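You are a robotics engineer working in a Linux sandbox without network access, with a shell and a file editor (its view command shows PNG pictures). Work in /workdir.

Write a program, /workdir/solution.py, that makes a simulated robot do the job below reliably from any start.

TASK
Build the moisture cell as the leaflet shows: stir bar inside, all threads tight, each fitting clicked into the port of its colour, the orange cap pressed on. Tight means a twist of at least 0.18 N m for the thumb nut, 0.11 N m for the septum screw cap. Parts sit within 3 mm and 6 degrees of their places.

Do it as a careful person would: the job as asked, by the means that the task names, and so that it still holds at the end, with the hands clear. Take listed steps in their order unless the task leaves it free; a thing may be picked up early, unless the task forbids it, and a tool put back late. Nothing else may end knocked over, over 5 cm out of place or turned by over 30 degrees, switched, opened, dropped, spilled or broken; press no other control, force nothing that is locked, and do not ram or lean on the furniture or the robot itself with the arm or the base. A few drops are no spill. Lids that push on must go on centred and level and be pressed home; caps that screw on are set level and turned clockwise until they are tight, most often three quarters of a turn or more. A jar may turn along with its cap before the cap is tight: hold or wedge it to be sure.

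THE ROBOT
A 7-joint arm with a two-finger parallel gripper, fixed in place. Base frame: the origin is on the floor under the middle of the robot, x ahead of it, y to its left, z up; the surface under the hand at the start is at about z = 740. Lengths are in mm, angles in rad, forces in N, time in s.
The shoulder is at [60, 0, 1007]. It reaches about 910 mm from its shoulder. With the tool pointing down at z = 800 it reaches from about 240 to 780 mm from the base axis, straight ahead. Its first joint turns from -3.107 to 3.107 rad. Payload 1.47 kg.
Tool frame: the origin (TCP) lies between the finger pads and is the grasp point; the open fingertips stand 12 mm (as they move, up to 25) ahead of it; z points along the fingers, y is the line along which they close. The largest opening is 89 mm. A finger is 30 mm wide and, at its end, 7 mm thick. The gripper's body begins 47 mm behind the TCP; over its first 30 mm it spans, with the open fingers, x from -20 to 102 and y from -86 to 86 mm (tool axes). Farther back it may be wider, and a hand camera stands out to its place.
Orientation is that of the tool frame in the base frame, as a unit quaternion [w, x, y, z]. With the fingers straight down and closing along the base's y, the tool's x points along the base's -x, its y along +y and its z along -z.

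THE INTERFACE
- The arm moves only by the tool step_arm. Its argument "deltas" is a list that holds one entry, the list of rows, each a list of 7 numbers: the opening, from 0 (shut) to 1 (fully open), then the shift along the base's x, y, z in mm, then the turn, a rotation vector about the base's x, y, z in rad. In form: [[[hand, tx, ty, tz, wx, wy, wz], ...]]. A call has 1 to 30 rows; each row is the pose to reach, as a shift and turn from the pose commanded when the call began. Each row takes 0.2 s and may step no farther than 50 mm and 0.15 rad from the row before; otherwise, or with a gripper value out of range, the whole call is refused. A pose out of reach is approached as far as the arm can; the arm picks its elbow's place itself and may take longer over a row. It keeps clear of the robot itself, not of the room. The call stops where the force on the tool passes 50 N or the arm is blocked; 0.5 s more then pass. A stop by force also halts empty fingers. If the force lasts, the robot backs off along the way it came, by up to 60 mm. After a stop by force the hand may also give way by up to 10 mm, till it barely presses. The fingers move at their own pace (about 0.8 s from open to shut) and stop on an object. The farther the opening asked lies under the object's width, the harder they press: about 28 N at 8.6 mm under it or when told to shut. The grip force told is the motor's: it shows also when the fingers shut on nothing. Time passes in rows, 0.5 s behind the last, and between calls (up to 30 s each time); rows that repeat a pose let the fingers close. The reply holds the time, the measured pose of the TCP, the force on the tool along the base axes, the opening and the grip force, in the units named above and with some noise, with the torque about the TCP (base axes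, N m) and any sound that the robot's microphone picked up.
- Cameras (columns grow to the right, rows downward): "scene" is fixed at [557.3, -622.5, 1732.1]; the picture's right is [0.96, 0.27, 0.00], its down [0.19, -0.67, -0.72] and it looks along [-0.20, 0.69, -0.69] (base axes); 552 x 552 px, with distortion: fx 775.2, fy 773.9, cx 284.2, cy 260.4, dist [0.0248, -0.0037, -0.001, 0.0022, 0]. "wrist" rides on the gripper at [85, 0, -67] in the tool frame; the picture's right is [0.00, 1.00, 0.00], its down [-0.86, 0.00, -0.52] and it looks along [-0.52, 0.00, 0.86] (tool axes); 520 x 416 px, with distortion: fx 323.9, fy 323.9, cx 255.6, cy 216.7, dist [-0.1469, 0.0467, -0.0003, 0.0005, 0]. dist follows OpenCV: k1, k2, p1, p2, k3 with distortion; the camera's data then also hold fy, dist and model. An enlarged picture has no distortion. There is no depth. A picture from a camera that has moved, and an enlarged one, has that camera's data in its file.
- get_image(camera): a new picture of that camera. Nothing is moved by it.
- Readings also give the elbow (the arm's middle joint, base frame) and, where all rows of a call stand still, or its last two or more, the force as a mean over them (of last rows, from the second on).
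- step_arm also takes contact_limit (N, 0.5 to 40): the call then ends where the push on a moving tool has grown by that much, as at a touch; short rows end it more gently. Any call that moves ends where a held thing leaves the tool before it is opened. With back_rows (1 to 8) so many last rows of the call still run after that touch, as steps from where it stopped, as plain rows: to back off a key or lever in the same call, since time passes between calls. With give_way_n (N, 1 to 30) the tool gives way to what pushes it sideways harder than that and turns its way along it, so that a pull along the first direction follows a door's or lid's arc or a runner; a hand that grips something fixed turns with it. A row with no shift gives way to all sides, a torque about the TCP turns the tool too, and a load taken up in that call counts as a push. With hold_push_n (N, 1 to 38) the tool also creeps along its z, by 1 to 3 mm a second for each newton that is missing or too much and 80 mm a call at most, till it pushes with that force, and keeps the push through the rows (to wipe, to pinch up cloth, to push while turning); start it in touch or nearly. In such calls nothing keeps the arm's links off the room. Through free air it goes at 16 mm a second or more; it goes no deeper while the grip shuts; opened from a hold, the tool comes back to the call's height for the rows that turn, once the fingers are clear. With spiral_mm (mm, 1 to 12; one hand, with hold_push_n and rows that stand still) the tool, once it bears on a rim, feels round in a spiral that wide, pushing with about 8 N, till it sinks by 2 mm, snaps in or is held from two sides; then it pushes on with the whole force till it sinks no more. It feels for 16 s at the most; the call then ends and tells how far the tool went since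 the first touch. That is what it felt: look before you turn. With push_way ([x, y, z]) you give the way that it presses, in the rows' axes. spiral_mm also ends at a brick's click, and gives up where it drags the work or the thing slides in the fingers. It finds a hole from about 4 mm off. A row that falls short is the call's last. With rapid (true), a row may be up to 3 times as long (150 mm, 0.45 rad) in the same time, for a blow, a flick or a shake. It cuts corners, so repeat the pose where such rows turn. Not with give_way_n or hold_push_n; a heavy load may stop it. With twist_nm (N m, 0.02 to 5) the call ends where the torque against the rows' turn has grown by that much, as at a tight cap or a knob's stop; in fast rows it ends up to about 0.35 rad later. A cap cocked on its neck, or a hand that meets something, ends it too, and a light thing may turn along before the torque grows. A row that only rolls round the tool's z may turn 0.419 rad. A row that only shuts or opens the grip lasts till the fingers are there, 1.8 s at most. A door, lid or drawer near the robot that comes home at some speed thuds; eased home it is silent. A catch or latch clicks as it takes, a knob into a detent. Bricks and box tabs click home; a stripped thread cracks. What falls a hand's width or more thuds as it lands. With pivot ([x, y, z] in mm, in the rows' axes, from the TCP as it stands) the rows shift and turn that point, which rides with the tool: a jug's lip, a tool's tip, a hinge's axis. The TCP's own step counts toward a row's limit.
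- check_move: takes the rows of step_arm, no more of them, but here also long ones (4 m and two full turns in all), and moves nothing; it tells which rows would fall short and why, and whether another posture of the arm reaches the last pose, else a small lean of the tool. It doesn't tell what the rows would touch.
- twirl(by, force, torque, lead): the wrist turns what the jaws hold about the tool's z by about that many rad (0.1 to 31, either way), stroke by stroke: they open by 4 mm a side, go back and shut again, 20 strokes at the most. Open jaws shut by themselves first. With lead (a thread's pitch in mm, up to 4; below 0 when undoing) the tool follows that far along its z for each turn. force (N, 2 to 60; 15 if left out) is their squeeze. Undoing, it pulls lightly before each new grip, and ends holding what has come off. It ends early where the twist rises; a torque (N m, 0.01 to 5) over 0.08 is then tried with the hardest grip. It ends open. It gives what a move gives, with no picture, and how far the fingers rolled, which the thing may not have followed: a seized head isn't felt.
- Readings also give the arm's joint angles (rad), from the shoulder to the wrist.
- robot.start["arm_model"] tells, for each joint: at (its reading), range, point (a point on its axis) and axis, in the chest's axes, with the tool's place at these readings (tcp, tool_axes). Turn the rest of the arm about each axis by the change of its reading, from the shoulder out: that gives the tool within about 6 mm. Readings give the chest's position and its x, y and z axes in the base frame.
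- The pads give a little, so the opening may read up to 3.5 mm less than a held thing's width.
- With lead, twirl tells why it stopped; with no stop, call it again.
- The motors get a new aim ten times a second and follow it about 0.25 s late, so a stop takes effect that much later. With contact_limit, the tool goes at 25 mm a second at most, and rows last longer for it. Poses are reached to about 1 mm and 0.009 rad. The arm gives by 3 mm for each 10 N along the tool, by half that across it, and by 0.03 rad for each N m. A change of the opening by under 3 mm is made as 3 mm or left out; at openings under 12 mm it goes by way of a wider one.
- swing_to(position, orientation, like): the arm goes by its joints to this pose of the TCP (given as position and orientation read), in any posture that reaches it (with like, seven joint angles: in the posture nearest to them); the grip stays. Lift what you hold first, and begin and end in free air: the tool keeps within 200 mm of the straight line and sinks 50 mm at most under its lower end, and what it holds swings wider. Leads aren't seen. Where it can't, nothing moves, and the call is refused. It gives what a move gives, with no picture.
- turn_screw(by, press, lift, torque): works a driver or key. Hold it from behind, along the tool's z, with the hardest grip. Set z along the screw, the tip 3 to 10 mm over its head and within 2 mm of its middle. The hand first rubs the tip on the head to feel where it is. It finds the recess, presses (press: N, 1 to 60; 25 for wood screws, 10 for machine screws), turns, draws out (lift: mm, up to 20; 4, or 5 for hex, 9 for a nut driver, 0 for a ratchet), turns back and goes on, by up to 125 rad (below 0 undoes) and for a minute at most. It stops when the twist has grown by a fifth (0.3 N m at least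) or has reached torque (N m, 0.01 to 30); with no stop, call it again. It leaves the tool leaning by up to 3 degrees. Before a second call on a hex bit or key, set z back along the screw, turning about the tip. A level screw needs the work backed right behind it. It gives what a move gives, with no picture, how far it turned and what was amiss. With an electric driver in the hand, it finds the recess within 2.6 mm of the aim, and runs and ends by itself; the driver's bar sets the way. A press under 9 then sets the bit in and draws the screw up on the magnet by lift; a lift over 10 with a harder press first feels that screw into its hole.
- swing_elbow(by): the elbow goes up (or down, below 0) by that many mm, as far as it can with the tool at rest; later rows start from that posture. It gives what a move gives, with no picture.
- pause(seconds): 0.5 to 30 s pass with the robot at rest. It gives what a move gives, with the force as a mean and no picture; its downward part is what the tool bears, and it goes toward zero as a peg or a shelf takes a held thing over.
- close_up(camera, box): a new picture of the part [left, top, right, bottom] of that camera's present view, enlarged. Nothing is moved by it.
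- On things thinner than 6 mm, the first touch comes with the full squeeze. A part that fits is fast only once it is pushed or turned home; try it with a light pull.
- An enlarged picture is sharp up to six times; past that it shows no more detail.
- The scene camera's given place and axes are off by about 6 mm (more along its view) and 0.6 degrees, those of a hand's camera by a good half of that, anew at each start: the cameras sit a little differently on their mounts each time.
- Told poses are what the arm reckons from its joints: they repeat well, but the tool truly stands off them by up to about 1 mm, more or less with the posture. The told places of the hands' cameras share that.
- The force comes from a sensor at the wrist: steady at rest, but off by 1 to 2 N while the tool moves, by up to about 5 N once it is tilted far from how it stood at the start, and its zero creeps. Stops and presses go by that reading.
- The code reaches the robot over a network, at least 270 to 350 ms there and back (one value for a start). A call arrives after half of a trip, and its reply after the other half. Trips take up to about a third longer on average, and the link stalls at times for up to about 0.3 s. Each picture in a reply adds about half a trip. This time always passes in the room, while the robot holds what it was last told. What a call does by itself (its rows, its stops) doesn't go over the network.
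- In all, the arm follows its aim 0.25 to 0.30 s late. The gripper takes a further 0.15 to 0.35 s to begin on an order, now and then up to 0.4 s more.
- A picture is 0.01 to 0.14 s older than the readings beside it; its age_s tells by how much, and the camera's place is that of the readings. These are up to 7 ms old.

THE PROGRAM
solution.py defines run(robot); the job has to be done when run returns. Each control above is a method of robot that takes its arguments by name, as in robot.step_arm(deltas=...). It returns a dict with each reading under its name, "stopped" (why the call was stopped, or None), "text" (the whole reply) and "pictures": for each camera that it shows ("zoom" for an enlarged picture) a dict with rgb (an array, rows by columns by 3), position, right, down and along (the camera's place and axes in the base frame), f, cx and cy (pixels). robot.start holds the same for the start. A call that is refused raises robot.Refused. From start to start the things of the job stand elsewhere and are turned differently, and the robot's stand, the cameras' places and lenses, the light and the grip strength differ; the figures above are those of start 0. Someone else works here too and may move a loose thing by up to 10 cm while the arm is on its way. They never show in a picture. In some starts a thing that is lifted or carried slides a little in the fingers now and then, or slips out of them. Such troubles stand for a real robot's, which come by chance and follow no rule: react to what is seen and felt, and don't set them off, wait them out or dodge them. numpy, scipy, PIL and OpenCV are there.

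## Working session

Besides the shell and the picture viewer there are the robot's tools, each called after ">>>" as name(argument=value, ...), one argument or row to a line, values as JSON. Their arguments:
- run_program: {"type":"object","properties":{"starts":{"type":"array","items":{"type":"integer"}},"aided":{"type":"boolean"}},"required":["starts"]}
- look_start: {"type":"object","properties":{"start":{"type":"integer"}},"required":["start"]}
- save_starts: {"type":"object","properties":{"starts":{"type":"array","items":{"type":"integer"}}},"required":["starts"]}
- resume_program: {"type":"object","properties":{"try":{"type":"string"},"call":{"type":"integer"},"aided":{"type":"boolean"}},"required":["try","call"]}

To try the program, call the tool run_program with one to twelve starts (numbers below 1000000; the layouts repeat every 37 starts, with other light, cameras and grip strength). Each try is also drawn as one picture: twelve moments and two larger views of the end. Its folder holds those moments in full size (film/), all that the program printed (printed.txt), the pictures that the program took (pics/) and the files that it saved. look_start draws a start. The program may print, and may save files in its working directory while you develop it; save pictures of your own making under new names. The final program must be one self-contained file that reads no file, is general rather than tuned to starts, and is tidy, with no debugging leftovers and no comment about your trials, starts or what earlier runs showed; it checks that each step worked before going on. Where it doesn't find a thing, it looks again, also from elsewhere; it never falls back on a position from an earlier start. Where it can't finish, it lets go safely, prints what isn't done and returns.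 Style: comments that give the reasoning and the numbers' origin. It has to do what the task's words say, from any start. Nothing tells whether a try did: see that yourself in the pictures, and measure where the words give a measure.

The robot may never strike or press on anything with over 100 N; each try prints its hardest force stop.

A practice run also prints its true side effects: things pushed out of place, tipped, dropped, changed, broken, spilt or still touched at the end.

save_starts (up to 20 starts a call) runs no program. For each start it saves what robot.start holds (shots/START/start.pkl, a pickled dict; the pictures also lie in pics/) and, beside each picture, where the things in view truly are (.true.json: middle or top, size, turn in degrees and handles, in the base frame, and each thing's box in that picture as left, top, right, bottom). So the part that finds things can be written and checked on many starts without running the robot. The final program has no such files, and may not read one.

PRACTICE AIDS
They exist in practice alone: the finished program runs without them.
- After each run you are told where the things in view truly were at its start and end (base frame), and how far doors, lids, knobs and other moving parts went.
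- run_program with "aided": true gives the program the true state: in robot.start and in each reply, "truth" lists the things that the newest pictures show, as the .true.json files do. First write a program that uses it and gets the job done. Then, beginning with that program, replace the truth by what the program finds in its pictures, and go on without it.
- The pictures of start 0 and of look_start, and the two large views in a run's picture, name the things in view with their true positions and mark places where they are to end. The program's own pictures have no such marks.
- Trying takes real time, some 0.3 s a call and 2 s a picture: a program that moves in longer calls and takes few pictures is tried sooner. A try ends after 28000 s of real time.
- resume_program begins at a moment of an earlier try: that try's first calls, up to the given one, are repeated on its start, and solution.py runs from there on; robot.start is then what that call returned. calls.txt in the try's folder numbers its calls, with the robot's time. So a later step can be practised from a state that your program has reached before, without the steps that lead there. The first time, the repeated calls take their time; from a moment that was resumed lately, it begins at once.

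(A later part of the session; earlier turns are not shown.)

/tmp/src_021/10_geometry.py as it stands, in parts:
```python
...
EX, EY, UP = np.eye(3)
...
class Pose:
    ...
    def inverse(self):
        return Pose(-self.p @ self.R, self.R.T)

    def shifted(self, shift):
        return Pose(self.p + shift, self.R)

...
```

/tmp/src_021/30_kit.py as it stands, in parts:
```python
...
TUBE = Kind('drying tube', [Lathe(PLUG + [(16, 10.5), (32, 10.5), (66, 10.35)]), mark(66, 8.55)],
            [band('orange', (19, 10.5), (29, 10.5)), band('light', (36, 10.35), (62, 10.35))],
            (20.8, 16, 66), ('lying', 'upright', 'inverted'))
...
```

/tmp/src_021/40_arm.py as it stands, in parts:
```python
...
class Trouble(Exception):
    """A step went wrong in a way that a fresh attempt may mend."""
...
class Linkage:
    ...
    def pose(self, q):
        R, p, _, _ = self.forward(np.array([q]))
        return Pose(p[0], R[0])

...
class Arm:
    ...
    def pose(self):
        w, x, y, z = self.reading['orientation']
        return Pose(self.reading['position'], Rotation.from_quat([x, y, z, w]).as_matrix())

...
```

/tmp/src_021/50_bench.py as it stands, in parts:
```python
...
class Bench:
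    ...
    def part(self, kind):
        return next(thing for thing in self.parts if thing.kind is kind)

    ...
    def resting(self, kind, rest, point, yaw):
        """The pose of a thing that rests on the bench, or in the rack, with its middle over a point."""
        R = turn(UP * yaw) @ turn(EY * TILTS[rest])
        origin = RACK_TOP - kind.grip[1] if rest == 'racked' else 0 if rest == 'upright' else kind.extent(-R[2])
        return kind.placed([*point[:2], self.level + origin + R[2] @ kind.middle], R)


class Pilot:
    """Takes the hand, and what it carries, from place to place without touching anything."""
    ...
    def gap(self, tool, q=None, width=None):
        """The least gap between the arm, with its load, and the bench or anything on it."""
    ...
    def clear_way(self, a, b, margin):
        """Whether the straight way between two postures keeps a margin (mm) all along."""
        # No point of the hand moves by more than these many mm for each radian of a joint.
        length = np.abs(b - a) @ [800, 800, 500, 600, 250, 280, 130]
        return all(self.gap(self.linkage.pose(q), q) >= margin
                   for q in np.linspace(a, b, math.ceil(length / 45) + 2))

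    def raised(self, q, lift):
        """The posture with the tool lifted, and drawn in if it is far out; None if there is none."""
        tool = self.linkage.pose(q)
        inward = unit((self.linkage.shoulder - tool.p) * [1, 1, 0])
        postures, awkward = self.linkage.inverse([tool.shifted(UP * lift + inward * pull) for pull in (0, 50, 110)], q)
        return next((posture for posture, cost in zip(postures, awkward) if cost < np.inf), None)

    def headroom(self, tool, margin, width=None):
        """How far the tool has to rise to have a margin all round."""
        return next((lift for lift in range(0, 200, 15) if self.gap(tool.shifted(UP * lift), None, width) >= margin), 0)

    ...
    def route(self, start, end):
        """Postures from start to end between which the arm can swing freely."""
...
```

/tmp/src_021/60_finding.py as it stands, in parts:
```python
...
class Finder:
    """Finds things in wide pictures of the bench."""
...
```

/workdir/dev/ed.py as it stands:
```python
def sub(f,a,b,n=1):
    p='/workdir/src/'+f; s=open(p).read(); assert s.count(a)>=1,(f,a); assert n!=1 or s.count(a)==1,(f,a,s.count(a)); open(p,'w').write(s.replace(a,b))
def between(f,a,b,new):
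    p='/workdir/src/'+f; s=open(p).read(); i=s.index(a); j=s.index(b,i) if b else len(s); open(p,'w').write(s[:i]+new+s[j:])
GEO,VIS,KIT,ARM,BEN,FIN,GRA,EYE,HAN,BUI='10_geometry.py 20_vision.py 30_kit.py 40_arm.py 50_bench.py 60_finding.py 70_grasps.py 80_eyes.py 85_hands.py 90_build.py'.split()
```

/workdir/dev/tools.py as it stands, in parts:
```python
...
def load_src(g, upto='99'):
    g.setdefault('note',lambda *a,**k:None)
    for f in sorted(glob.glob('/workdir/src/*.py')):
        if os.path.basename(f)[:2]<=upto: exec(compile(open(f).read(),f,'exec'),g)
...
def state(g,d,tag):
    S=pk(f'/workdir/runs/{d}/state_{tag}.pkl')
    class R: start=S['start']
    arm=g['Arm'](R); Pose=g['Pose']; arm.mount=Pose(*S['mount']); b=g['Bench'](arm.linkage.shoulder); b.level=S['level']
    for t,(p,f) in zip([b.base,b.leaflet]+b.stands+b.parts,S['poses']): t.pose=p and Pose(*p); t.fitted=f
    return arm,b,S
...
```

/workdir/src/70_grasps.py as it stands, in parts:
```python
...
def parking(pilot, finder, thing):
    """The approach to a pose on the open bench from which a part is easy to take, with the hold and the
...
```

```bash
cd /workdir/dev; cat > t59.py <<'E'
from tools import *
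load_src(globals())
arm,b,S=state(globals(),'028_start90','08')
pilot=Pilot(arm,b); f=Finder(b); f.area=S['area']
tube=b.part(TUBE); tube.pose=b.resting(TUBE,'lying',(526.5,522.9),math.atan2(-.7,-.71))
t=time.time(); placing,hold,taking=parking(pilot,f,tube); print('plan',time.time()-t, placing.pose.p, taking.posture)
tool=taking.pose*hold.tool
pilot.carried=tube; pilot.seat=hold.tool.inverse(); tube.pose=None
arm.reading=dict(arm.reading,width=20.7)
for lift in range(0,200,15): print(lift, '%.1f'%pilot.gap(tool.shifted(UP*lift)), arm.linkage.inverse([tool.shifted(UP*lift)],taking.posture)[1])
start=arm.linkage.inverse([tool.shifted(UP*60)],taking.posture)[0][0]
goal=(placing.pose*hold.tool).shifted(UP*25); end=pilot.raised(placing.posture,25+pilot.headroom(goal,24))
print([pilot.gap(arm.linkage.pose(q),q) for q in (start,end)])
for lift in (35,70,140,240):
    q=pilot.raised(start,lift)
    if q is None: print(lift,None); continue
    print(lift,arm.linkage.pose(q).p,[round(pilot.gap(arm.linkage.pose(x),x)) for x in np.linspace(start,q,8)],[round(pilot.gap(arm.linkage.pose(x),x)) for x in np.linspace(q,end,12)])
try: print(len(pilot.route(start,end)))
except Trouble as e: print(e)
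E
python t59.py
```

```text
plan 1.7920432090759277 [267.2  402.73 748.56] [ 0.84  1.19 -0.    0.77  0.    1.19  0.06]
0 0.4 [2.5]
15 5.8 [2.54]
30 15.2 [2.64]
45 23.0 [2.78]
60 32.7 [2.99]
75 33.7 [3.27]
90 30.5 [3.68]
105 30.4 [inf]
120 30.5 [inf]
135 34.2 [inf]
150 40.0 [inf]
165 40.0 [inf]
180 40.0 [inf]
195 40.0 [inf]
[32.69936405138461, np.float64(25.35777882396428)]
35 [535.76 532.03 859.54] [33, 36, 35, 34, 32, 31, 31, 30] [30, 22, 10, 5, -2, -6, -8, -8, -12, 1, 15, 25]
70 [502.42 494.76 894.54] [33, 30, 22, 14, 7, -1, 2, 3] [3, 2, -5, -6, -10, -7, -6, -6, 2, 4, 14, 25]
140 [502.42 494.76 964.54] [33, 27, 21, 15, 24, 37, 40, 40] [40, 37, 21, 15, 0, -4, -5, -4, 2, 12, 15, 25]
240 [ 462.42  450.05 1064.54] [33, 22, 19, 40, 40, 40, 40, 40] [40, 40, 40, 40, 40, 34, 21, -1, 16, 22, 15, 25]
no clear way was found
```

```bash
cd /workdir/dev; cat > _e.py <<'E'
from ed import *
between(BEN,"    def route(self","    def go_to_any",'''    def route(self, start, end):
        """Postures from start to end between which the arm can swing freely, by the lowest way that is clear."""
        room = min(self.gap(self.linkage.pose(q), q) for q in (start, end)) - 3
        # Far out the tool is drawn in as it rises, so a first short lift may have to clear it for that.
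        climbs = ((), (70,), (140,), (240,), (35, 140), (35, 240))
        lifted = functools.cache(lambda k, lift: self.raised((start, end)[k], lift))
        for margin in (20, 10):
            for up, down in sorted(itertools.product(climbs, climbs), key=lambda pair: sum(pair[0] + pair[1])):
                stops = [start, *(lifted(0, lift) for lift in up), *(lifted(1, lift) for lift in down[::-1]), end]
                if all(q is not None for q in stops) and all(
                        self.clear_way(a, b, min(margin, room)) for a, b in itertools.pairwise(stops)):
                    return stops
        raise Trouble('no clear way was found')

''')
E
python _e.py; python t59.py | tail -1; cd ..; for s in 83 85 87; do echo == $s; grep -n "TROUBLE\|force on the tool passed\|50 N\|REFUSED" runs/028_start$s/log.txt | cut -c1-330; done; grep -c REFUSED runs/028_*/log.txt
```

```text
5
== 83
127:# TROUBLE the fingers did not close on the seal ring
401:# TROUBLE the fingers met something on their way to the drying tube
== 85
160:# TROUBLE the fingers did not close on the lid
192:# TROUBLE the hand stopped on its way up (stopped in row 2: the held thing left the tool; the commanded pose is now the measured one)
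678:470 step_arm (2, array([ 0.  , -1.  , -0.72, -4.76, -0.  ,  0.  ,  0.  ]), {}) t 1241.2 p [440.5, 345.8, 926.4] F [-0.1, -0.4, 0.4] T [0.06, -0.07, 0.01] w 0.0 20.2 heard: snap stops so far: 1, the hardest at 50 N stopped in row 2: the force on the tool passed its limit at 50 N (the readings are from after the stop); the com
680:471 step_arm (1, array([ 0.  ,  0.08,  0.04,  0.4 ,  0.  , -0.  , -0.  ]), {}) t 1242.3 p [440.7, 346.3, 926.4] F [-0.1, -0.2, 0.3] T [0.04, -0.07, 0.02] w 0.0 20.0 stops so far: 1, the hardest at 50 N 5.3s
681:472 step_arm (2, array([ 0.,  0.,  0., 45.,  0.,  0.,  0.]), {}) t 1243.6 p [440.6, 346.0, 971.2] F [-0.2, -0.4, 0.1] T [0.07, -0.07, 0.02] w 0.0 19.9 stops so far: 1, the hardest at 50 N 4.2s
689:474 step_arm (2, array([0.34, 0.  , 0.  , 0.  , 0.  , 0.  , 0.  ]), {}) t 1250.7 p [440.8, 346.1, 971.5] F [-0.13, -0.13, 0.16] T [0.02, -0.05, 0.01] w 30.0 0.2 stops so far: 1, the hardest at 50 N 9.4s
690:475 swing_to {} t 1254.5 p [675.6, 253.6, 914.8] F [0.0, -0.6, -0.1] T [0.09, -0.05, 0.02] w 30.0 0.1 q [0.401, 0.656, 0.002, 1.292, -0.042, 1.101, 0.421] dq 0.00 stops so far: 1, the hardest at 50 N 4.7s
693:477 swing_to {} t 1258.6 p [660.8, 251.0, 912.3] F [0.3, 0.2, 0.0] T [-0.02, -0.01, 0.02] w 30.0 0.0 q [0.417, 0.686, -0.035, 1.229, 0.024, 1.227, 2.513] dq 0.03 stops so far: 1, the hardest at 50 N 4.8s
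694:478 step_arm (1, array([  0.34,  -0.56,  -0.31, -29.86,  -0.  ,   0.  ,  -0.  ]), {}) t 1260.0 p [660.0, 251.0, 881.8] F [-0.4, -0.1, 0.1] T [0.03, -0.1, 0.02] w 30.0 0.0 stops so far: 1, the hardest at 50 N 2.5s
695:479 step_arm (6, array([  0.34,  -0.  ,  -0.  , -29.36,   0.  ,   0.  ,   0.  ]), {'contact_limit': 4.0}) t 1262.1 p [660.2, 250.9, 852.9] F [0.0, -0.6, 0.5] T [0.1, -0.05, 0.02] w 30.0 0.1 stops so far: 1, the hardest at 50 N 4.1s
696:480 step_arm (2, array([0., 0., 0., 0., 0., 0., 0.]), {}) t 1264.0 p [660.1, 250.7, 852.8] F [-0.13, -0.32, 0.35] T [0.02, -0.05, 0.02] w 16.0 27.7 stops so far: 1, the hardest at 50 N 3.0s
699:482 step_arm (3, array([ 0.,  0.,  0., 90.,  0.,  0.,  0.]), {}) t 1266.6 p [660.0, 251.2, 943.3] F [0.0, -0.2, -0.1] T [0.04, -0.04, 0.01] w 16.0 28.6 stops so far: 1, the hardest at 50 N 4.9s
700:483 swing_to {} t 1270.7 p [416.4, 369.8, 1083.7] F [0.1, -0.1, 0.0] T [0.02, -0.03, 0.01] w 16.0 27.3 q [0.698, 0.12, 0.113, 1.564, -0.012, 1.452, 0.033] dq 0.11 stops so far: 1, the hardest at 50 N 8.2s
701:484 swing_to {} t 1272.2 p [416.7, 369.3, 1013.3] F [-0.2, -0.6, 0.1] T [0.1, -0.07, 0.01] w 16.0 28.0 q [0.691, 0.117, 0.119, 1.77, -0.014, 1.25, 0.033] dq 0.12 stops so far: 1, the hardest at 50 N 3.2s
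702:485 step_arm (1, array([  0.  ,   0.24,  -0.17, -29.5 ,  -0.  ,   0.  ,   0.  ]), {}) t 1273.4 p [416.8, 368.9, 984.7] F [-0.1, -0.1, -0.2] T [0.03, -0.05, 0.02] w 16.0 28.2 stops so far: 1, the hardest at 50 N 3.0s
706:487 step_arm (1, array([  0.  ,   0.39,   0.98, -12.63,  -0.  ,   0.  ,  -0.01]), {}) t 1275.4 p [417.4, 370.1, 971.2] F [-0.1, 0.0, -0.3] T [0.01, -0.07, 0.02] w 16.0 27.7 stops so far: 1, the hardest at 50 N 2.8s
707:488 step_arm (1, array([ 0.  , -0.17, -0.16,  0.44,  0.  ,  0.  ,  0.  ]), {}) t 1276.6 p [417.4, 369.9, 971.2] F [0.0, -0.1, -0.1] T [0.02, -0.04, 0.02] w 16.0 27.6 stops so far: 1, the hardest at 50 N 2.0s
708:489 step_arm (8, array([  0.,  -0.,  -0., -36.,   0.,   0.,   0.]), {'contact_limit': 4.0}) t 1279.1 p [417.1, 369.8, 935.3] F [-0.3, 0.0, 0.0] T [0.0, -0.08, 0.02] w 16.0 27.6 stops so far: 1, the hardest at 50 N 5.0s
709:490 step_arm (1, array([ 0.  ,  0.09,  0.08,  0.77, -0.  , -0.  ,  0.  ]), {}) t 1280.2 p [417.0, 369.8, 936.3] F [-0.3, -0.3, -0.1] T [0.04, -0.09, 0.01] w 16.0 27.3 stops so far: 1, the hardest at 50 N 2.1s
710:491 step_arm (9, array([  0.  ,  -0.  ,  -0.  , -21.23,   0.  ,   0.  ,   0.  ]), {'contact_limit': 4.0}) t 1283.1 p [417.6, 370.0, 918.4] F [0.3, -0.3, 0.5] T [0.06, 0.0, 0.02] w 16.0 27.8 stops so far: 1, the hardest at 50 N stopped in row 9: the force on the tool changed by as much as was asked; the commanded pose now lie
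712:492 step_arm (2, array([ 0.  , -0.74, -1.23, -4.89, -0.  ,  0.01, -0.  ]), {}) t 1284.4 p [417.8, 369.8, 918.2] F [0.5, 0.4, 6.8] T [0.09, -0.06, 0.01] w 16.0 28.3 stops so far: 1, the hardest at 50 N 5.8s
713:493 step_arm (2, array([ 0.  , -0.73, -0.82, -4.63, -0.  ,  0.  , -0.  ]), {}) t 1285.7 p [418.0, 369.8, 918.1] F [-1.1, -0.7, 12.6] T [-0.03, -0.04, 0.01] w 16.0 27.9 stops so far: 1, the hardest at 50 N 6.0s
714:494 step_arm (2, array([ 0.  , -1.52, -1.21, -5.22, -0.01,  0.01,  0.  ]), {}) t 1287.1 p [417.9, 369.8, 917.3] F [-1.0, -0.3, 19.0] T [-0.06, 0.0, 0.01] w 16.0 27.9 heard: snap stops so far: 1, the hardest at 50 N 6.7s
716:495 step_arm (5, array([ 0.  ,  2.91,  3.58, 15.43,  0.01, -0.01,  0.  ]), {}) t 1289.0 p [418.0, 369.8, 917.3] F [1.8, 2.0, -3.3] T [0.06, -0.16, 0.0] w 16.0 28.2 stops so far: 1, the hardest at 50 N 10.1s
717:496 step_arm (2, array([0.25, 0.  , 0.  , 0.  , 0.  , 0.  , 0.  ]), {}) t 1291.1 p [417.7, 369.9, 917.2] F [-0.28, 0.18, 0.15] T [0.01, -0.08, 0.0] w 22.4 0.1 stops so far: 1, the hardest at 50 N 11.4s
718:497 step_arm (5, array([ 0.25,  0.  ,  0.  , 12.  ,  0.  ,  0.  ,  0.  ]), {}) t 1293.0 p [417.2, 370.2, 931.0] F [-0.1, -0.2, -0.1] T [0.03, -0.05, 0.01] w 22.4 0.1 stops so far: 1, the hardest at 50 N 7.7s
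719:498 step_arm (2, array([ 0.25,  0.  ,  0.  , 45.  ,  0.  ,  0.  ,  0.  ]), {}) t 1294.4 p [416.7, 370.0, 976.1] F [-0.1, -0.2, -0.2] T [0.04, -0.06, 0.01] w 22.4 0.0 stops so far: 1, the hardest at 50 N 1.8s
726:500 step_arm (1, array([ 0.25,  0.  ,  0.  , 15.  ,  0.  ,  0.  ,  0.  ]), {}) t 1296.4 p [417.7, 370.5, 990.6] F [-0.3, -0.1, 0.1] T [0.02, -0.09, 0.01] w 22.4 0.0 stops so far: 1, the hardest at 50 N 2.5s
727:501 step_arm (2, array([1., 0., 0., 0., 0., 0., 0.]), {}) t 1298.7 p [417.8, 370.6, 990.6] F [-0.15, -0.18, -0.03] T [0.03, -0.07, 0.01] w 88.8 0.0 stops so far: 1, the hardest at 50 N 3.2s
== 87
581:395 step_arm (2, array([ 0.  , -1.27, -1.01, -4.65, -0.  ,  0.01,  0.  ]), {}) t 1070.8 p [368.4, 344.1, 925.9] F [0.3, -0.9, -0.3] T [0.12, 0.07, 0.0] w 0.0 22.4 heard: snap stops so far: 1, the hardest at 50 N stopped in row 2: the force on the tool passed its limit at 50 N (the readings are from after the stop); the comma
583:396 step_arm (1, array([ 0.  ,  0.05, -0.16, -0.18,  0.  ,  0.  , -0.  ]), {}) t 1071.9 p [368.7, 344.1, 925.9] F [-0.3, -0.7, 0.3] T [0.11, 0.05, -0.01] w 0.0 23.1 stops so far: 1, the hardest at 50 N 6.0s
584:397 step_arm (2, array([ 0.,  0.,  0., 45.,  0.,  0.,  0.]), {}) t 1073.1 p [368.4, 343.6, 969.8] F [0.2, -0.9, -0.1] T [0.12, 0.06, 0.01] w 0.0 22.7 stops so far: 1, the hardest at 50 N 5.2s
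592:399 step_arm (2, array([0.34, 0.  , 0.  , 0.  , 0.  , 0.  , 0.  ]), {}) t 1079.4 p [368.9, 343.7, 970.1] F [0.19, -0.8, -0.4] T [0.1, 0.03, 0.0] w 30.0 0.2 stops so far: 1, the hardest at 50 N 9.6s
593:400 step_arm (1, array([ 0.34,  0.  ,  0.  , 15.  ,  0.  ,  0.  ,  0.  ]), {}) t 1080.6 p [368.6, 343.3, 985.6] F [0.1, -0.8, -0.3] T [0.11, 0.04, 0.0] w 30.0 0.0 stops so far: 1, the hardest at 50 N 1.8s
594:401 swing_to {} t 1082.4 p [616.5, 191.7, 910.9] F [0.0, -1.0, -0.1] T [0.13, 0.02, 0.02] w 30.0 0.1 q [0.351, 0.377, -0.007, 1.738, -0.042, 0.934, 0.363] dq 0.01 stops so far: 1, the hardest at 50 N 4.0s
597:403 swing_to {} t 1085.2 p [600.6, 193.8, 913.6] F [0.0, -0.8, -0.2] T [0.1, 0.03, 0.0] w 30.0 0.0 q [0.353, 0.391, -0.01, 1.684, 0.007, 1.065, 1.311] dq 0.01 stops so far: 1, the hardest at 50 N 3.7s
598:404 step_arm (2, array([  0.34,  -1.24,  -1.27, -30.27,  -0.  ,   0.  ,   0.  ]), {}) t 1086.4 p [599.6, 192.6, 883.9] F [0.0, -0.7, -0.2] T [0.09, 0.01, 0.01] w 30.0 0.0 stops so far: 1, the hardest at 50 N 1.9s
599:405 step_arm (7, array([  0.34,  -0.  ,  -0.  , -30.57,   0.  ,   0.  ,   0.  ]), {'contact_limit': 4.0}) t 1088.7 p [599.3, 192.6, 852.5] F [-0.2, -0.9, -0.2] T [0.12, 0.01, 0.0] w 30.0 0.0 stops so far: 1, the hardest at 50 N 3.8s
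600:406 step_arm (2, array([0., 0., 0., 0., 0., 0., 0.]), {}) t 1090.4 p [599.4, 192.6, 853.0] F [0.33, -0.65, -0.31] T [0.12, 0.06, 0.01] w 16.0 28.0 stops so far: 1, the hardest at 50 N 3.3s
603:408 step_arm (3, array([ 0.,  0.,  0., 90.,  0.,  0.,  0.]), {}) t 1092.8 p [599.4, 192.5, 942.2] F [0.3, -0.9, -1.1] T [0.13, 0.06, -0.01] w 16.0 28.0 stops so far: 1, the hardest at 50 N 6.1s
604:409 swing_to {} t 1096.2 p [346.4, 367.9, 1084.0] F [0.3, -0.8, -0.3] T [0.11, 0.06, 0.0] w 16.0 28.4 q [0.778, -0.047, 0.129, 1.761, 0.003, 1.422, 0.12] dq 0.13 stops so far: 1, the hardest at 50 N 9.4s
605:410 swing_to {} t 1097.5 p [346.2, 367.1, 1014.0] F [0.1, -1.1, -1.2] T [0.15, 0.03, 0.0] w 16.0 28.2 q [0.771, -0.047, 0.136, 1.958, 0.003, 1.222, 0.12] dq 0.14 stops so far: 1, the hardest at 50 N 3.6s
606:411 step_arm (2, array([  0.  ,  -0.88,   0.66, -30.  ,  -0.  ,   0.  ,  -0.  ]), {}) t 1098.7 p [345.5, 368.1, 984.2] F [0.2, -0.8, -0.3] T [0.11, 0.04, -0.01] w 16.0 28.0 stops so far: 1, the hardest at 50 N 3.0s
610:413 step_arm (1, array([  0.  ,   0.09,  -0.78, -12.63,  -0.  ,  -0.01,  -0.  ]), {}) t 1100.7 p [345.2, 367.7, 971.5] F [0.2, -0.6, -0.4] T [0.08, 0.05, 0.0] w 16.0 28.1 stops so far: 1, the hardest at 50 N 4.5s
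611:414 step_arm (8, array([  0.,  -0.,  -0., -36.,   0.,   0.,   0.]), {'contact_limit': 4.0}) t 1103.3 p [345.2, 367.7, 934.8] F [0.1, -0.5, -0.4] T [0.06, 0.02, 0.0] w 16.0 27.8 stops so far: 1, the hardest at 50 N 7.1s
612:415 step_arm (1, array([ 0.  ,  0.39, -0.38,  0.77,  0.  ,  0.  , -0.  ]), {}) t 1104.4 p [346.4, 367.4, 936.3] F [0.0, -0.7, -0.5] T [0.08, 0.01, 0.0] w 16.0 27.7 stops so far: 1, the hardest at 50 N 2.0s
613:416 step_arm (1, array([ 0.  , -0.48, -0.01, -0.36,  0.  ,  0.  ,  0.  ]), {}) t 1105.4 p [344.9, 367.0, 935.5] F [-0.1, -0.8, -0.9] T [0.11, 0.01, -0.01] w 16.0 28.0 stops so far: 1, the hardest at 50 N 1.9s
614:417 step_arm (1, array([0.  , 0.18, 0.13, 0.02, 0.  , 0.  , 0.  ]), {}) t 1106.5 p [345.0, 367.3, 935.6] F [0.1, -0.7, -0.5] T [0.09, 0.02, -0.01] w 16.0 28.5 stops so far: 1, the hardest at 50 N 2.6s
615:418 step_arm (9, array([  0.  ,  -0.  ,  -0.  , -21.03,   0.  ,   0.  ,   0.  ]), {'contact_limit': 4.0}) t 1109.3 p [345.2, 367.9, 918.8] F [0.3, -0.6, 0.4] T [0.05, 0.06, 0.01] w 16.0 27.2 stops so far: 1, the hardest at 50 N stopped in row 9: the force on the tool changed by as much as was asked; the commanded pose now li
617:419 step_arm (2, array([ 0.  , -0.9 , -1.18, -4.54, -0.01,  0.01,  0.  ]), {}) t 1110.6 p [345.4, 367.6, 918.6] F [0.8, 0.1, 6.6] T [0.1, 0.04, 0.01] w 16.0 28.0 stops so far: 1, the hardest at 50 N 6.9s
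618:420 step_arm (2, array([ 0.  , -0.68, -0.85, -4.26, -0.  ,  0.  ,  0.  ]), {}) t 1111.8 p [346.2, 367.8, 917.4] F [1.2, 1.4, 10.6] T [0.08, 0.05, -0.03] w 16.0 28.0 heard: snap stops so far: 1, the hardest at 50 N 6.9s
620:421 step_arm (3, array([ 0.  ,  2.15,  3.08,  8.94,  0.01, -0.01, -0.  ]), {}) t 1113.3 p [346.3, 368.0, 917.4] F [1.0, 0.7, -2.5] T [0.12, -0.04, -0.02] w 16.0 27.8 stops so far: 1, the hardest at 50 N 11.6s
621:422 step_arm (2, array([0.25, 0.  , 0.  , 0.  , 0.  , 0.  , 0.  ]), {}) t 1115.0 p [346.2, 368.2, 918.5] F [0.25, -0.33, -1.19] T [0.05, 0.01, -0.01] w 22.8 0.0 stops so far: 1, the hardest at 50 N 9.1s
622:423 step_arm (5, array([ 0.25,  0.  ,  0.  , 12.  ,  0.  ,  0.  ,  0.  ]), {}) t 1116.8 p [346.2, 368.6, 930.6] F [0.2, -0.6, -0.5] T [0.08, 0.06, 0.0] w 22.8 0.0 stops so far: 1, the hardest at 50 N 4.2s
623:424 step_arm (2, array([ 0.25,  0.  ,  0.  , 45.  ,  0.  ,  0.  ,  0.  ]), {}) t 1118.1 p [345.4, 367.9, 975.5] F [0.2, -0.6, -0.4] T [0.09, 0.05, -0.01] w 22.8 0.0 stops so far: 1, the hardest at 50 N 2.9s
630:426 step_arm (1, array([ 0.25,  0.  ,  0.  , 15.  ,  0.  ,  0.  ,  0.  ]), {}) t 1119.8 p [345.3, 368.4, 990.6] F [0.1, -0.7, -0.5] T [0.09, 0.04, 0.0] w 22.8 0.0 stops so far: 1, the hardest at 50 N 2.8s
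631:427 step_arm (2, array([1., 0., 0., 0., 0., 0., 0.]), {}) t 1122.1 p [345.4, 368.5, 990.6] F [0.16, -0.7, -0.4] T [0.09, 0.05, 0.0] w 88.9 0.0 stops so far: 1, the hardest at 50 N 3.9s
runs/028_start74/log.txt:1
runs/028_start76/log.txt:1
runs/028_start77/log.txt:2
runs/028_start79/log.txt:1
runs/028_start80/log.txt:2
runs/028_start82/log.txt:1
runs/028_start83/log.txt:0
runs/028_start85/log.txt:0
runs/028_start87/log.txt:0
runs/028_start88/log.txt:0
runs/028_start90/log.txt:2
runs/028_start91/log.txt:0
```

```bash
cd /workdir; f(){ sed -n "$2" runs/028_start$1/log.txt | sed 's/np.float64//g; s/array//g; s/  */ /g; s/stops so far: 1, the hardest at 50 N//; s/the force on the tool changed by as much.*//' | cut -c1-190; echo ---; }; f 83 112,128p; f 83 386,402p; f 85 148,200p; f 85 655,678p
```

```text
# bar [-4.9 -1.93 0. ] 0.83 0.5
truth [('cell stir bar', ([-4.2 , -5.26, 43.65]), 90)]
=== STATE 02 call 75
# DONE stir bar
# plan seal ring ((3.425), (4.004616599797541e-11), ([ 0., 0., -1.]), ([ 0. , 40.7, 6.8]))
76 step_arm (2, ([0.29, 0. , 0. , 0. , 0. , 0. , 0. ]), {}) t 150.2 p [456.3, 435.8, 932.4] F [-0.07, 0.34, 0.19] T [-0.02, 0.01, 0.02] w 25.6 0.0 2.7s
77 swing_to {} t 153.8 p [365.1, 554.7, 903.4] F [-0.3, 0.0, 0.3] T [0.0, -0.01, 0.02] w 25.6 0.0 q [1.145, 0.693, 0.023, 1.244, -0.288, 1.3, -0.171] dq 0.03 6.5s
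78 swing_to {} t 157.3 p [247.7, 656.0, 885.7] F [0.1, 0.3, 0.4] T [-0.04, 0.01, 0.0] w 25.6 0.1 q [1.264, 0.86, 0.052, 1.009, -0.038, 1.274, -2.351] dq 0.05 4.3s
79 swing_to {} t 158.5 p [247.9, 655.8, 815.6] F [-0.1, 0.7, -0.6] T [-0.09, -0.03, 0.0] w 25.6 0.0 q [1.253, 0.92, 0.065, 1.107, -0.054, 1.119, -2.342] dq 0.06 2.1s
80 close_up None
# inspect seal ring [-0.37 -0.12 0. ] 0.83 0.72
81 step_arm (2, ([ 0.29, -0.24, 0.11, -30.04, 0. , -0. , 0. ]), {}) t 160.5 p [248.0, 655.9, 785.9] F [-0.3, 0.3, 0.3] T [-0.04, -0.04, 0.0] w 25.6 0.0 2.5s
82 step_arm (4, ([ 0.29, -0. , -0. , -15.34, 0. , 0. , 0. ]), {'contact_limit': 4.0}) t 162.1 p [248.4, 655.8, 770.8] F [0.1, 0.2, 0.1] T [-0.03, 0.02, 0.0] w 25.6 0.0 2.8s
83 step_arm (2, ([0., 0., 0., 0., 0., 0., 0.]), {}) t 164.0 p [248.4, 655.7, 770.9] F [0.17, 0.25, 0.08] T [-0.03, 0.04, 0.0] w 0.0 22.8 3.2s
84 step_arm (2, ([0.29, 0. , 0. , 0. , 0. , 0. , 0. ]), {}) t 165.8 p [248.3, 655.8, 770.0] F [0.03, 0.24, 0.05] T [-0.02, 0.01, 0.0] w 26.0 0.1 3.1s
# TROUBLE the fingers did not close on the seal ring
85 step_arm (1, ([ 0.29, 0. , 0. , 30. , 0. , 0. , 0. ]), {}) t 167.2 p [248.3, 656.0, 800.6] F [0.3, 0.3, 0.4] T [-0.04, 0.04, 0.0] w 26.0 0.0 2.1s
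---
261 close_up None
# sight lid [-0.35 0.8 0.17] 0.86
# on cell septum screw cap [0. 0.03 0.66] [0.58 0.57 0.07 0.05 0.04]
truth [('septum screw cap', ([ -2.8 , 0.4 , 140.65]), 0)]
=== STATE 08 call 261
# DONE septum screw cap
# plan drying tube None
# park drying tube
262 step_arm (2, ([0.39, 0. , 0. , 0. , 0. , 0. , 0. ]), {}) t 865.1 p [480.3, 409.1, 945.8] F [-0.3, -0.06, 0.04] T [0.01, -0.04, -0.02] w 36.0 0.1 20.4s
263 swing_to {} t 866.7 p [619.4, 326.5, 940.3] F [0.4, -0.3, 0.2] T [0.05, 0.04, -0.02] w 36.0 0.1 q [0.52, 0.663, 0.012, 1.18, -0.003, 1.302, 0.585] dq 0.01 2.7s
264 swing_to {} t 867.9 p [618.7, 326.8, 870.4] F [-0.5, -0.1, -1.0] T [0.0, -0.08, -0.02] w 36.0 0.0 q [0.522, 0.703, 0.012, 1.316, -0.009, 1.124, 0.59] dq 0.01 1.5s
265 close_up None
# inspect drying tube [ 0.15 -0.05 0. ] 0.91 0.79
266 step_arm (2, ([ 0.39, 0.3 , -0.14, -30.07, 0. , -0. , 0. ]), {}) t 869.7 p [618.8, 326.7, 840.2] F [-0.4, -0.2, 0.3] T [0.04, -0.06, -0.02] w 36.0 0.1 2.1s
267 step_arm (15, ([ 0.39, -0. , -0. , -74.87, 0. , 0. , 0. ]), {'contact_limit': 4.0}) t 873.9 p [619.0, 327.2, 769.1] F [-0.4, -0.2, 0.5] T [0.01, -0.04, -0.02] w 36.0 0.0 stopped in row 1
# TROUBLE the fingers met something on their way to the drying tube
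# plan drying tube None
---
# DONE seal ring
# plan lid ((2.375), (2.527201408722108e-09), ([ 0., 0., -1.]), ([ 0. , 0. , 19.8]))
95 step_arm (2, ([0.34, 0. , 0. , 0. , 0. , 0. , 0. ]), {}) t 182.0 p [415.8, 345.0, 909.6] F [-0.19, -0.33, -0.05] T [0.02, -0.03, 0.01] w 30.0 0.0 4.1s
96 swing_to {} t 183.7 p [308.3, 301.2, 913.4] F [0.2, -0.3, 0.0] T [0.05, 0.04, 0.01] w 30.0 0.1 q [0.86, -0.195, 0.019, 2.412, 0.005, 0.927, -1.656] dq 0.02 3.1s
97 swing_to {} t 185.1 p [308.0, 301.5, 842.8] F [-0.1, -0.1, 0.1] T [0.02, 0.0, 0.02] w 30.0 0.0 q [0.855, -0.056, 0.028, 2.499, 0.003, 0.703, -1.655] dq 0.03 2.8s
98 close_up None
# inspect lid [ 0.46 -0.66 0. ] 0.71 0.74
99 step_arm (1, ([ 0.34, 1.02, -1. , -29.56, 0.01, -0. , 0. ]), {}) t 187.0 p [309.3, 300.3, 814.1] F [0.2, -0.1, 0.1] T [0.02, 0.05, 0.01] w 30.0 0.0 4.2s
100 step_arm (7, ([ 0.34, -0. , -0. , -30.86, 0. , 0. , 0. ]), {'contact_limit': 4.0}) t 189.3 p [309.7, 300.5, 782.7] F [-0.3, -0.4, 0.3] T [0.07, -0.02, 0.01] w 30.0 0.1 3.4s
101 step_arm (1, ([ 0.34, -0.35, -0.13, 0.27, 0. , 0. , 0. ]), {}) t 190.4 p [309.7, 300.6, 783.0] F [-0.2, -0.3, 0.2] T [0.06, -0.02, 0.02] w 30.0 0.0 1.9s
102 step_arm (2, ([0., 0., 0., 0., 0., 0., 0.]), {}) t 192.1 p [309.4, 299.5, 783.6] F [-0.11, -0.39, 0.3] T [0.1, -0.02, 0.01] w 0.0 22.2 2.8s
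103 step_arm (2, ([0.34, 0. , 0. , 0. , 0. , 0. , 0. ]), {}) t 194.0 p [309.4, 299.4, 783.6] F [-0.08, -0.36, 0.3] T [0.06, 0.02, 0.01] w 30.0 0.0 3.0s
# TROUBLE the fingers did not close on the lid
104 step_arm (2, ([ 0.34, 0. , 0. , 45. , 0. , 0. , 0. ]), {}) t 195.8 p [309.3, 299.8, 828.2] F [-0.1, -0.2, -0.1] T [0.03, 0.01, 0.01] w 30.0 0.0 3.4s
105 swing_to {} t 198.9 p [399.2, 335.0, 920.5] F [0.0, -0.1, 0.0] T [0.02, 0.01, 0.01] w 30.0 0.1 q [0.752, 0.065, -0.002, 2.107, 0.084, 0.958, -0.019] dq 0.02 5.0s
106 swing_to {} t 201.9 p [468.5, 337.2, 1024.5] F [0.2, 0.0, 0.0] T [0.0, 0.05, 0.01] w 30.0 0.0 q [0.614, 0.159, 0.012, 1.693, 0.159, 1.278, 1.628] dq 0.02 5.1s
107 swing_to {} t 203.2 p [468.6, 336.9, 953.5] F [0.0, 0.0, -0.3] T [0.01, 0.01, 0.01] w 30.0 0.1 q [0.613, 0.197, 0.019, 1.847, 0.171, 1.089, 1.595] dq 0.02 2.7s
108 close_up None
# sight glass cell [ 0.49 0.39 -0.02] 0.64
# on cell seal ring [-0.05 0.73 -0.67] [0.82 0.81 0.06 0.06 0.03]
# plan lid ((2.375), (2.509253912056505e-09), ([ 0., 0., -1.]), ([ 0. , 0. , 19.8]))
109 step_arm (2, ([0.34, 0. , 0. , 0. , 0. , 0. , 0. ]), {}) t 205.5 p [468.7, 337.0, 954.4] F [-0.08, -0.08, -0.08] T [0.01, 0.0, 0.01] w 30.0 0.1 3.1s
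110 swing_to {} t 208.8 p [386.6, 326.0, 938.4] F [0.0, 0.1, -0.1] T [-0.01, 0.02, 0.02] w 30.0 0.0 q [0.588, 0.0, 0.166, 2.129, 0.086, 1.009, -0.164] dq 0.16 5.9s
111 swing_to {} t 211.9 p [309.4, 300.3, 913.3] F [-0.2, -0.3, 0.0] T [0.05, -0.01, 0.01] w 30.0 0.0 q [0.826, -0.194, 0.051, 2.41, 0.014, 0.929, -1.934] dq 0.05 4.8s
112 swing_to {} t 213.3 p [309.0, 300.9, 842.8] F [-0.3, -0.2, -0.1] T [0.03, -0.03, 0.02] w 30.0 0.0 q [0.819, -0.056, 0.059, 2.498, 0.009, 0.705, -1.927] dq 0.06 2.4s
113 close_up None
# inspect lid [ 9.33 -17.28 0. ] 0.08 0.0
114 step_arm (2, ([ 0.34, 0. , 0. , 45.65, 0. , 0. , 0. ]), {}) t 215.4 p [309.1, 300.8, 888.9] F [0.2, -0.4, -0.3] T [0.06, 0.04, 0.01] w 30.0 0.0 2.7s
115 step_arm (2, ([1., 0., 0., 0., 0., 0., 0.]), {}) t 217.8 p [308.9, 300.6, 888.9] F [0.08, -0.29, -0.17] T [0.07, 0.05, 0.02] w 88.8 0.1 3.7s
116 swing_to {} t 221.1 p [319.3, 316.6, 1018.7] F [0.1, -0.5, 0.3] T [0.08, 0.0, 0.02] w 88.8 0.1 q [0.864, -0.49, 0.017, 2.473, 0.016, 0.81, -0.007] dq 0.02 6.2s
117 get_image None
# find lid 0.64
# plan lid ((2.375), (2.3875671163549884e-09), ([ 0., 0., -1.]), ([ 0. , 0. , 19.8]))
118 step_arm (2, ([0.34, 0. , 0. , 0. , 0. , 0. , 0. ]), {}) t 224.6 p [319.3, 316.7, 1018.4] F [-0.1, -0.39, 0.24] T [0.08, -0.01, 0.02] w 30.0 0.1 4.9s
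119 swing_to {} t 227.5 p [261.5, 325.0, 843.3] F [0.0, -0.2, -0.2] T [0.03, 0.02, 0.01] w 30.0 0.0 q [1.052, -0.084, -0.037, 2.527, -0.005, 0.702, -1.522] dq 0.04 4.8s
120 close_up None
# inspect lid [-0.62 -1.12 0. ] 0.7 0.74
121 step_arm (2, ([ 0.34, -0.64, -0.98, -30.06, 0. , -0. , -0.02]), {}) t 229.7 p [260.7, 324.3, 813.3] F [-0.1, -0.4, 0.1] T [0.07, 0.0, 0.01] w 30.0 0.1 2.8s
122 step_arm (7, ([ 0.34, -0. , -0. , -30.06, 0. , 0. , 0. ]), {'contact_limit': 4.0}) t 232.0 p [260.8, 324.7, 783.3] F [0.1, -0.1, -0.1] T [0.03, 0.02, 0.02] w 30.0 0.0 4.4s
123 step_arm (1, ([ 0.34, 0.03, -0.42, -0. , 0. , 0. , 0. ]), {}) t 233.2 p [260.5, 323.6, 783.5] F [-0.1, 0.0, -0.1] T [0.01, 0.0, 0.02] w 30.0 0.1 2.0s
124 step_arm (2, ([0., 0., 0., 0., 0., 0., 0.]), {}) t 235.1 p [260.4, 323.5, 783.5] F [0.14, -0.21, 0.06] T [0.1, 0.06, 0.02] w 16.0 27.7 4.7s
125 close_up None
# in hand [ 0.17 -0.16 -0.43] [-0. -0.01 -0. ] 0.75
126 step_arm (2, ([ 0., 0., 0., 45., 0., 0., 0.]), {}) t 237.7 p [260.9, 323.5, 828.5] F [0.2, -0.1, 0.2] T [0.02, 0.05, 0.01] w 0.0 22.7 stopped in row 2: the held thing left the tool; the 
# TROUBLE the hand stopped on its way up (stopped in row 2: the held thing left the tool; the commanded pose is now the measured one)
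127 step_arm (2, ([0., 0., 0., 0., 0., 0., 0.]), {}) t 239.0 p [260.9, 323.6, 828.5] F [0.07, -0.08, 0.01] T [0.04, 0.03, 0.01] w 0.0 23.0 2.3s
128 step_arm (2, ([ 0. , 0. , 0. , 59.95, 0. , 0. , 0. ]), {}) t 240.3 p [260.7, 323.4, 888.4] F [-0.2, -0.3, -0.4] T [0.06, -0.02, 0.01] w 0.0 22.7 2.4s
129 step_arm (2, ([1., 0., 0., 0., 0., 0., 0.]), {}) t 242.6 p [261.1, 323.5, 888.9] F [-0.17, -0.16, -0.21] T [0.02, -0.04, 0.01] w 88.4 0.0 4.0s
130 swing_to {} t 245.5 p [268.6, 340.8, 1018.2] F [0.0, -0.1, -0.1] T [0.03, -0.02, 0.01] w 88.4 0.0 q [0.995, -0.527, 0.026, 2.499, 0.012, 0.82, 0.0] dq 0.03 4.9s
131 get_image None
# find lid 0.6
132 step_arm (2, ([1., 0., 0., 0., 0., 0., 0.]), {}) t 248.1 p [268.6, 340.9, 1018.1] F [-0.06, -0.2, -0.01] T [-0.01, -0.03, -0.01] w 88.4 0.0 3.7s
133 swing_to {} t 250.5 p [313.4, 329.2, 946.9] F [0.2, -0.4, 0.1] T [0.06, 0.04, 0.02] w 88.4 0.0 q [0.892, -0.201, 0.058, 2.332, -0.084, 0.951, 0.995] dq 0.06 3.9s
---
# touch 9.69 [-2.6 -0.2 0. -0.08 0.06 0.04]
449 step_arm (2, ([ 0. , -2.18, -0.06, -3.63, -0.01, 0.01, 0. ]), {}) t 1206.1 p [445.2, 328.0, 894.5] F [-2.8, 0.8, 3.9] T [0.07, -0.01, -0.28] w 16.0 28.0 5.6s
450 step_arm (1, ([ 0. , -1.43, 0.05, -3.34, -0.01, 0. , 0. ]), {}) t 1207.2 p [445.0, 328.2, 894.0] F [-0.5, 0.3, 7.0] T [0.18, -0.04, -0.27] w 16.0 27.4 5.0s
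451 step_arm (1, ([ 0. , 0.13, -0.91, -3.11, -0.01, 0. , -0. ]), {}) t 1208.4 p [445.2, 328.2, 893.2] F [-2.0, 0.3, 11.6] T [0.32, 0.03, -0.31] w 16.0 27.6 5.2s
452 step_arm (1, ([ 0. , -0.78, -0.49, -3.27, -0.01, 0. , 0. ]), {}) t 1209.5 p [444.7, 328.4, 892.5] F [-0.4, 1.4, 17.2] T [0.41, 0.02, -0.27] w 16.0 27.9 6.3s
453 step_arm (1, ([ 0. , -0.14, -0.2 , -2.97, -0.01, 0. , 0. ]), {}) t 1210.6 p [445.0, 328.2, 892.0] F [-1.5, -0.3, 22.7] T [0.47, 0.07, -0.34] w 16.0 28.3 4.8s
454 step_arm (1, ([ 0. , 0.12, -0.64, -1.24, -0.01, 0. , -0. ]), {}) t 1211.7 p [445.0, 328.3, 891.8] F [-2.1, 1.0, 24.4] T [0.52, 0.09, -0.26] w 16.0 27.8 5.0s
# pushed 8.09 [-0.3 0.9 25.5 0.42 0.12 0.07] False
455 step_arm (4, ([ 0. , 2.01, 3.66, 13.94, 0.03, -0.01, 0.01]), {}) t 1213.6 p [444.8, 328.6, 893.1] F [-0.4, 0.1, -0.3] T [0.06, -0.1, -0.37] w 16.0 28.0 8.2s
456 step_arm (2, ([0.29, 0. , 0. , 0. , 0. , 0. , 0. ]), {}) t 1215.3 p [444.2, 328.8, 892.6] F [-0.85, -0.1, -0.14] T [0.06, -0.05, -0.28] w 26.4 0.1 6.0s
457 step_arm (5, ([ 0.29, 0. , 0. , 12. , 0. , 0. , 0. ]), {}) t 1217.2 p [443.8, 328.9, 904.2] F [-1.8, 0.1, -0.7] T [0.07, -0.05, -0.32] w 26.4 0.0 2.5s
458 step_arm (2, ([ 0.29, 0. , 0. , 60. , 0. , 0. , 0. ]), {}) t 1218.5 p [444.1, 329.2, 964.2] F [-1.7, 0.0, -0.6] T [0.05, -0.05, -0.3] w 26.4 0.1 1.6s
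459 step_arm (2, ([0., 0., 0., 0., 0., 0., 0.]), {}) t 1220.6 p [444.5, 329.3, 964.4] F [-1.4, 0.16, -0.73] T [0.04, -0.05, -0.22] w 0.0 20.0 2.6s
460 swing_to {} t 1224.8 p [378.0, 339.8, 952.5] F [-1.1, 0.6, -0.6] T [-0.05, -0.09, -0.04] w 0.0 20.0 q [0.45, 0.241, 0.016, 1.918, 0.742, 1.464, 0.023] dq 0.01 6.3s
461 swing_to {} t 1228.8 p [439.9, 345.8, 1040.7] F [-0.3, -0.2, 0.0] T [0.04, -0.08, 0.01] w 0.0 20.1 q [0.784, 0.119, -0.049, 1.686, 0.007, 1.337, 2.562] dq 0.05 5.5s
462 swing_to {} t 1230.1 p [439.7, 345.8, 970.1] F [-0.4, -0.1, 0.4] T [0.02, -0.1, 0.02] w 0.0 20.1 q [0.777, 0.147, -0.042, 1.854, 0.009, 1.143, 2.56] dq 0.04 2.8s
463 step_arm (1, ([ 0. , 0.48, 0.08, -29.38, -0. , -0. , -0. ]), {}) t 1231.2 p [440.9, 346.2, 940.4] F [-0.2, -0.3, -0.1] T [0.06, -0.07, 0.02] w 0.0 20.0 2.2s
464 step_arm (1, ([ 0. , -0.44, -0.13, 0.16, 0. , 0. , 0. ]), {}) t 1232.3 p [440.7, 345.9, 940.7] F [0.0, -0.3, -0.1] T [0.05, -0.05, 0.02] w 0.0 20.1 1.7s
465 step_arm (8, ([ 0., -0., -0., -19., 0., 0., 0.]), {'contact_limit': 4.0}) t 1234.6 p [440.4, 345.7, 931.4] F [-0.2, -0.6, 0.7] T [0.06, -0.03, 0.02] w 0.0 22.1 stopped in row 7: 
466 step_arm (2, ([ 0. , -1.13, -1.13, -5.06, -0. , 0.01, -0. ]), {}) t 1235.9 p [440.5, 345.6, 931.4] F [-0.2, -0.8, 7.0] T [-0.02, -0.07, 0.02] w 0.0 22.1 6.5s
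467 step_arm (2, ([ 0. , -1.09, -1.29, -5.11, -0.01, 0. , -0. ]), {}) t 1237.2 p [440.6, 345.6, 931.3] F [0.4, -0.1, 13.2] T [0.04, -0.08, 0.01] w 0.0 22.2 7.1s
468 step_arm (2, ([ 0. , -0.86, -0.96, -4.83, -0.01, 0. , -0. ]), {}) t 1238.5 p [440.6, 345.9, 930.7] F [0.3, -0.8, 19.5] T [0.02, -0.01, 0.01] w 0.0 21.8 6.2s
469 step_arm (2, ([ 0. , -0.81, -1.41, -5.03, -0.01, 0.01, -0. ]), {}) t 1239.9 p [440.5, 345.6, 930.0] F [0.3, 0.2, 24.4] T [0.1, -0.06, 0.02] w 0.0 21.8 7.1s
470 step_arm (2, ([ 0. , -1. , -0.72, -4.76, -0. , 0. , 0. ]), {}) t 1241.2 p [440.5, 345.8, 926.4] F [-0.1, -0.4, 0.4] T [0.06, -0.07, 0.01] w 0.0 20.2 heard: snap  stopped in row 2: the fo
---
```

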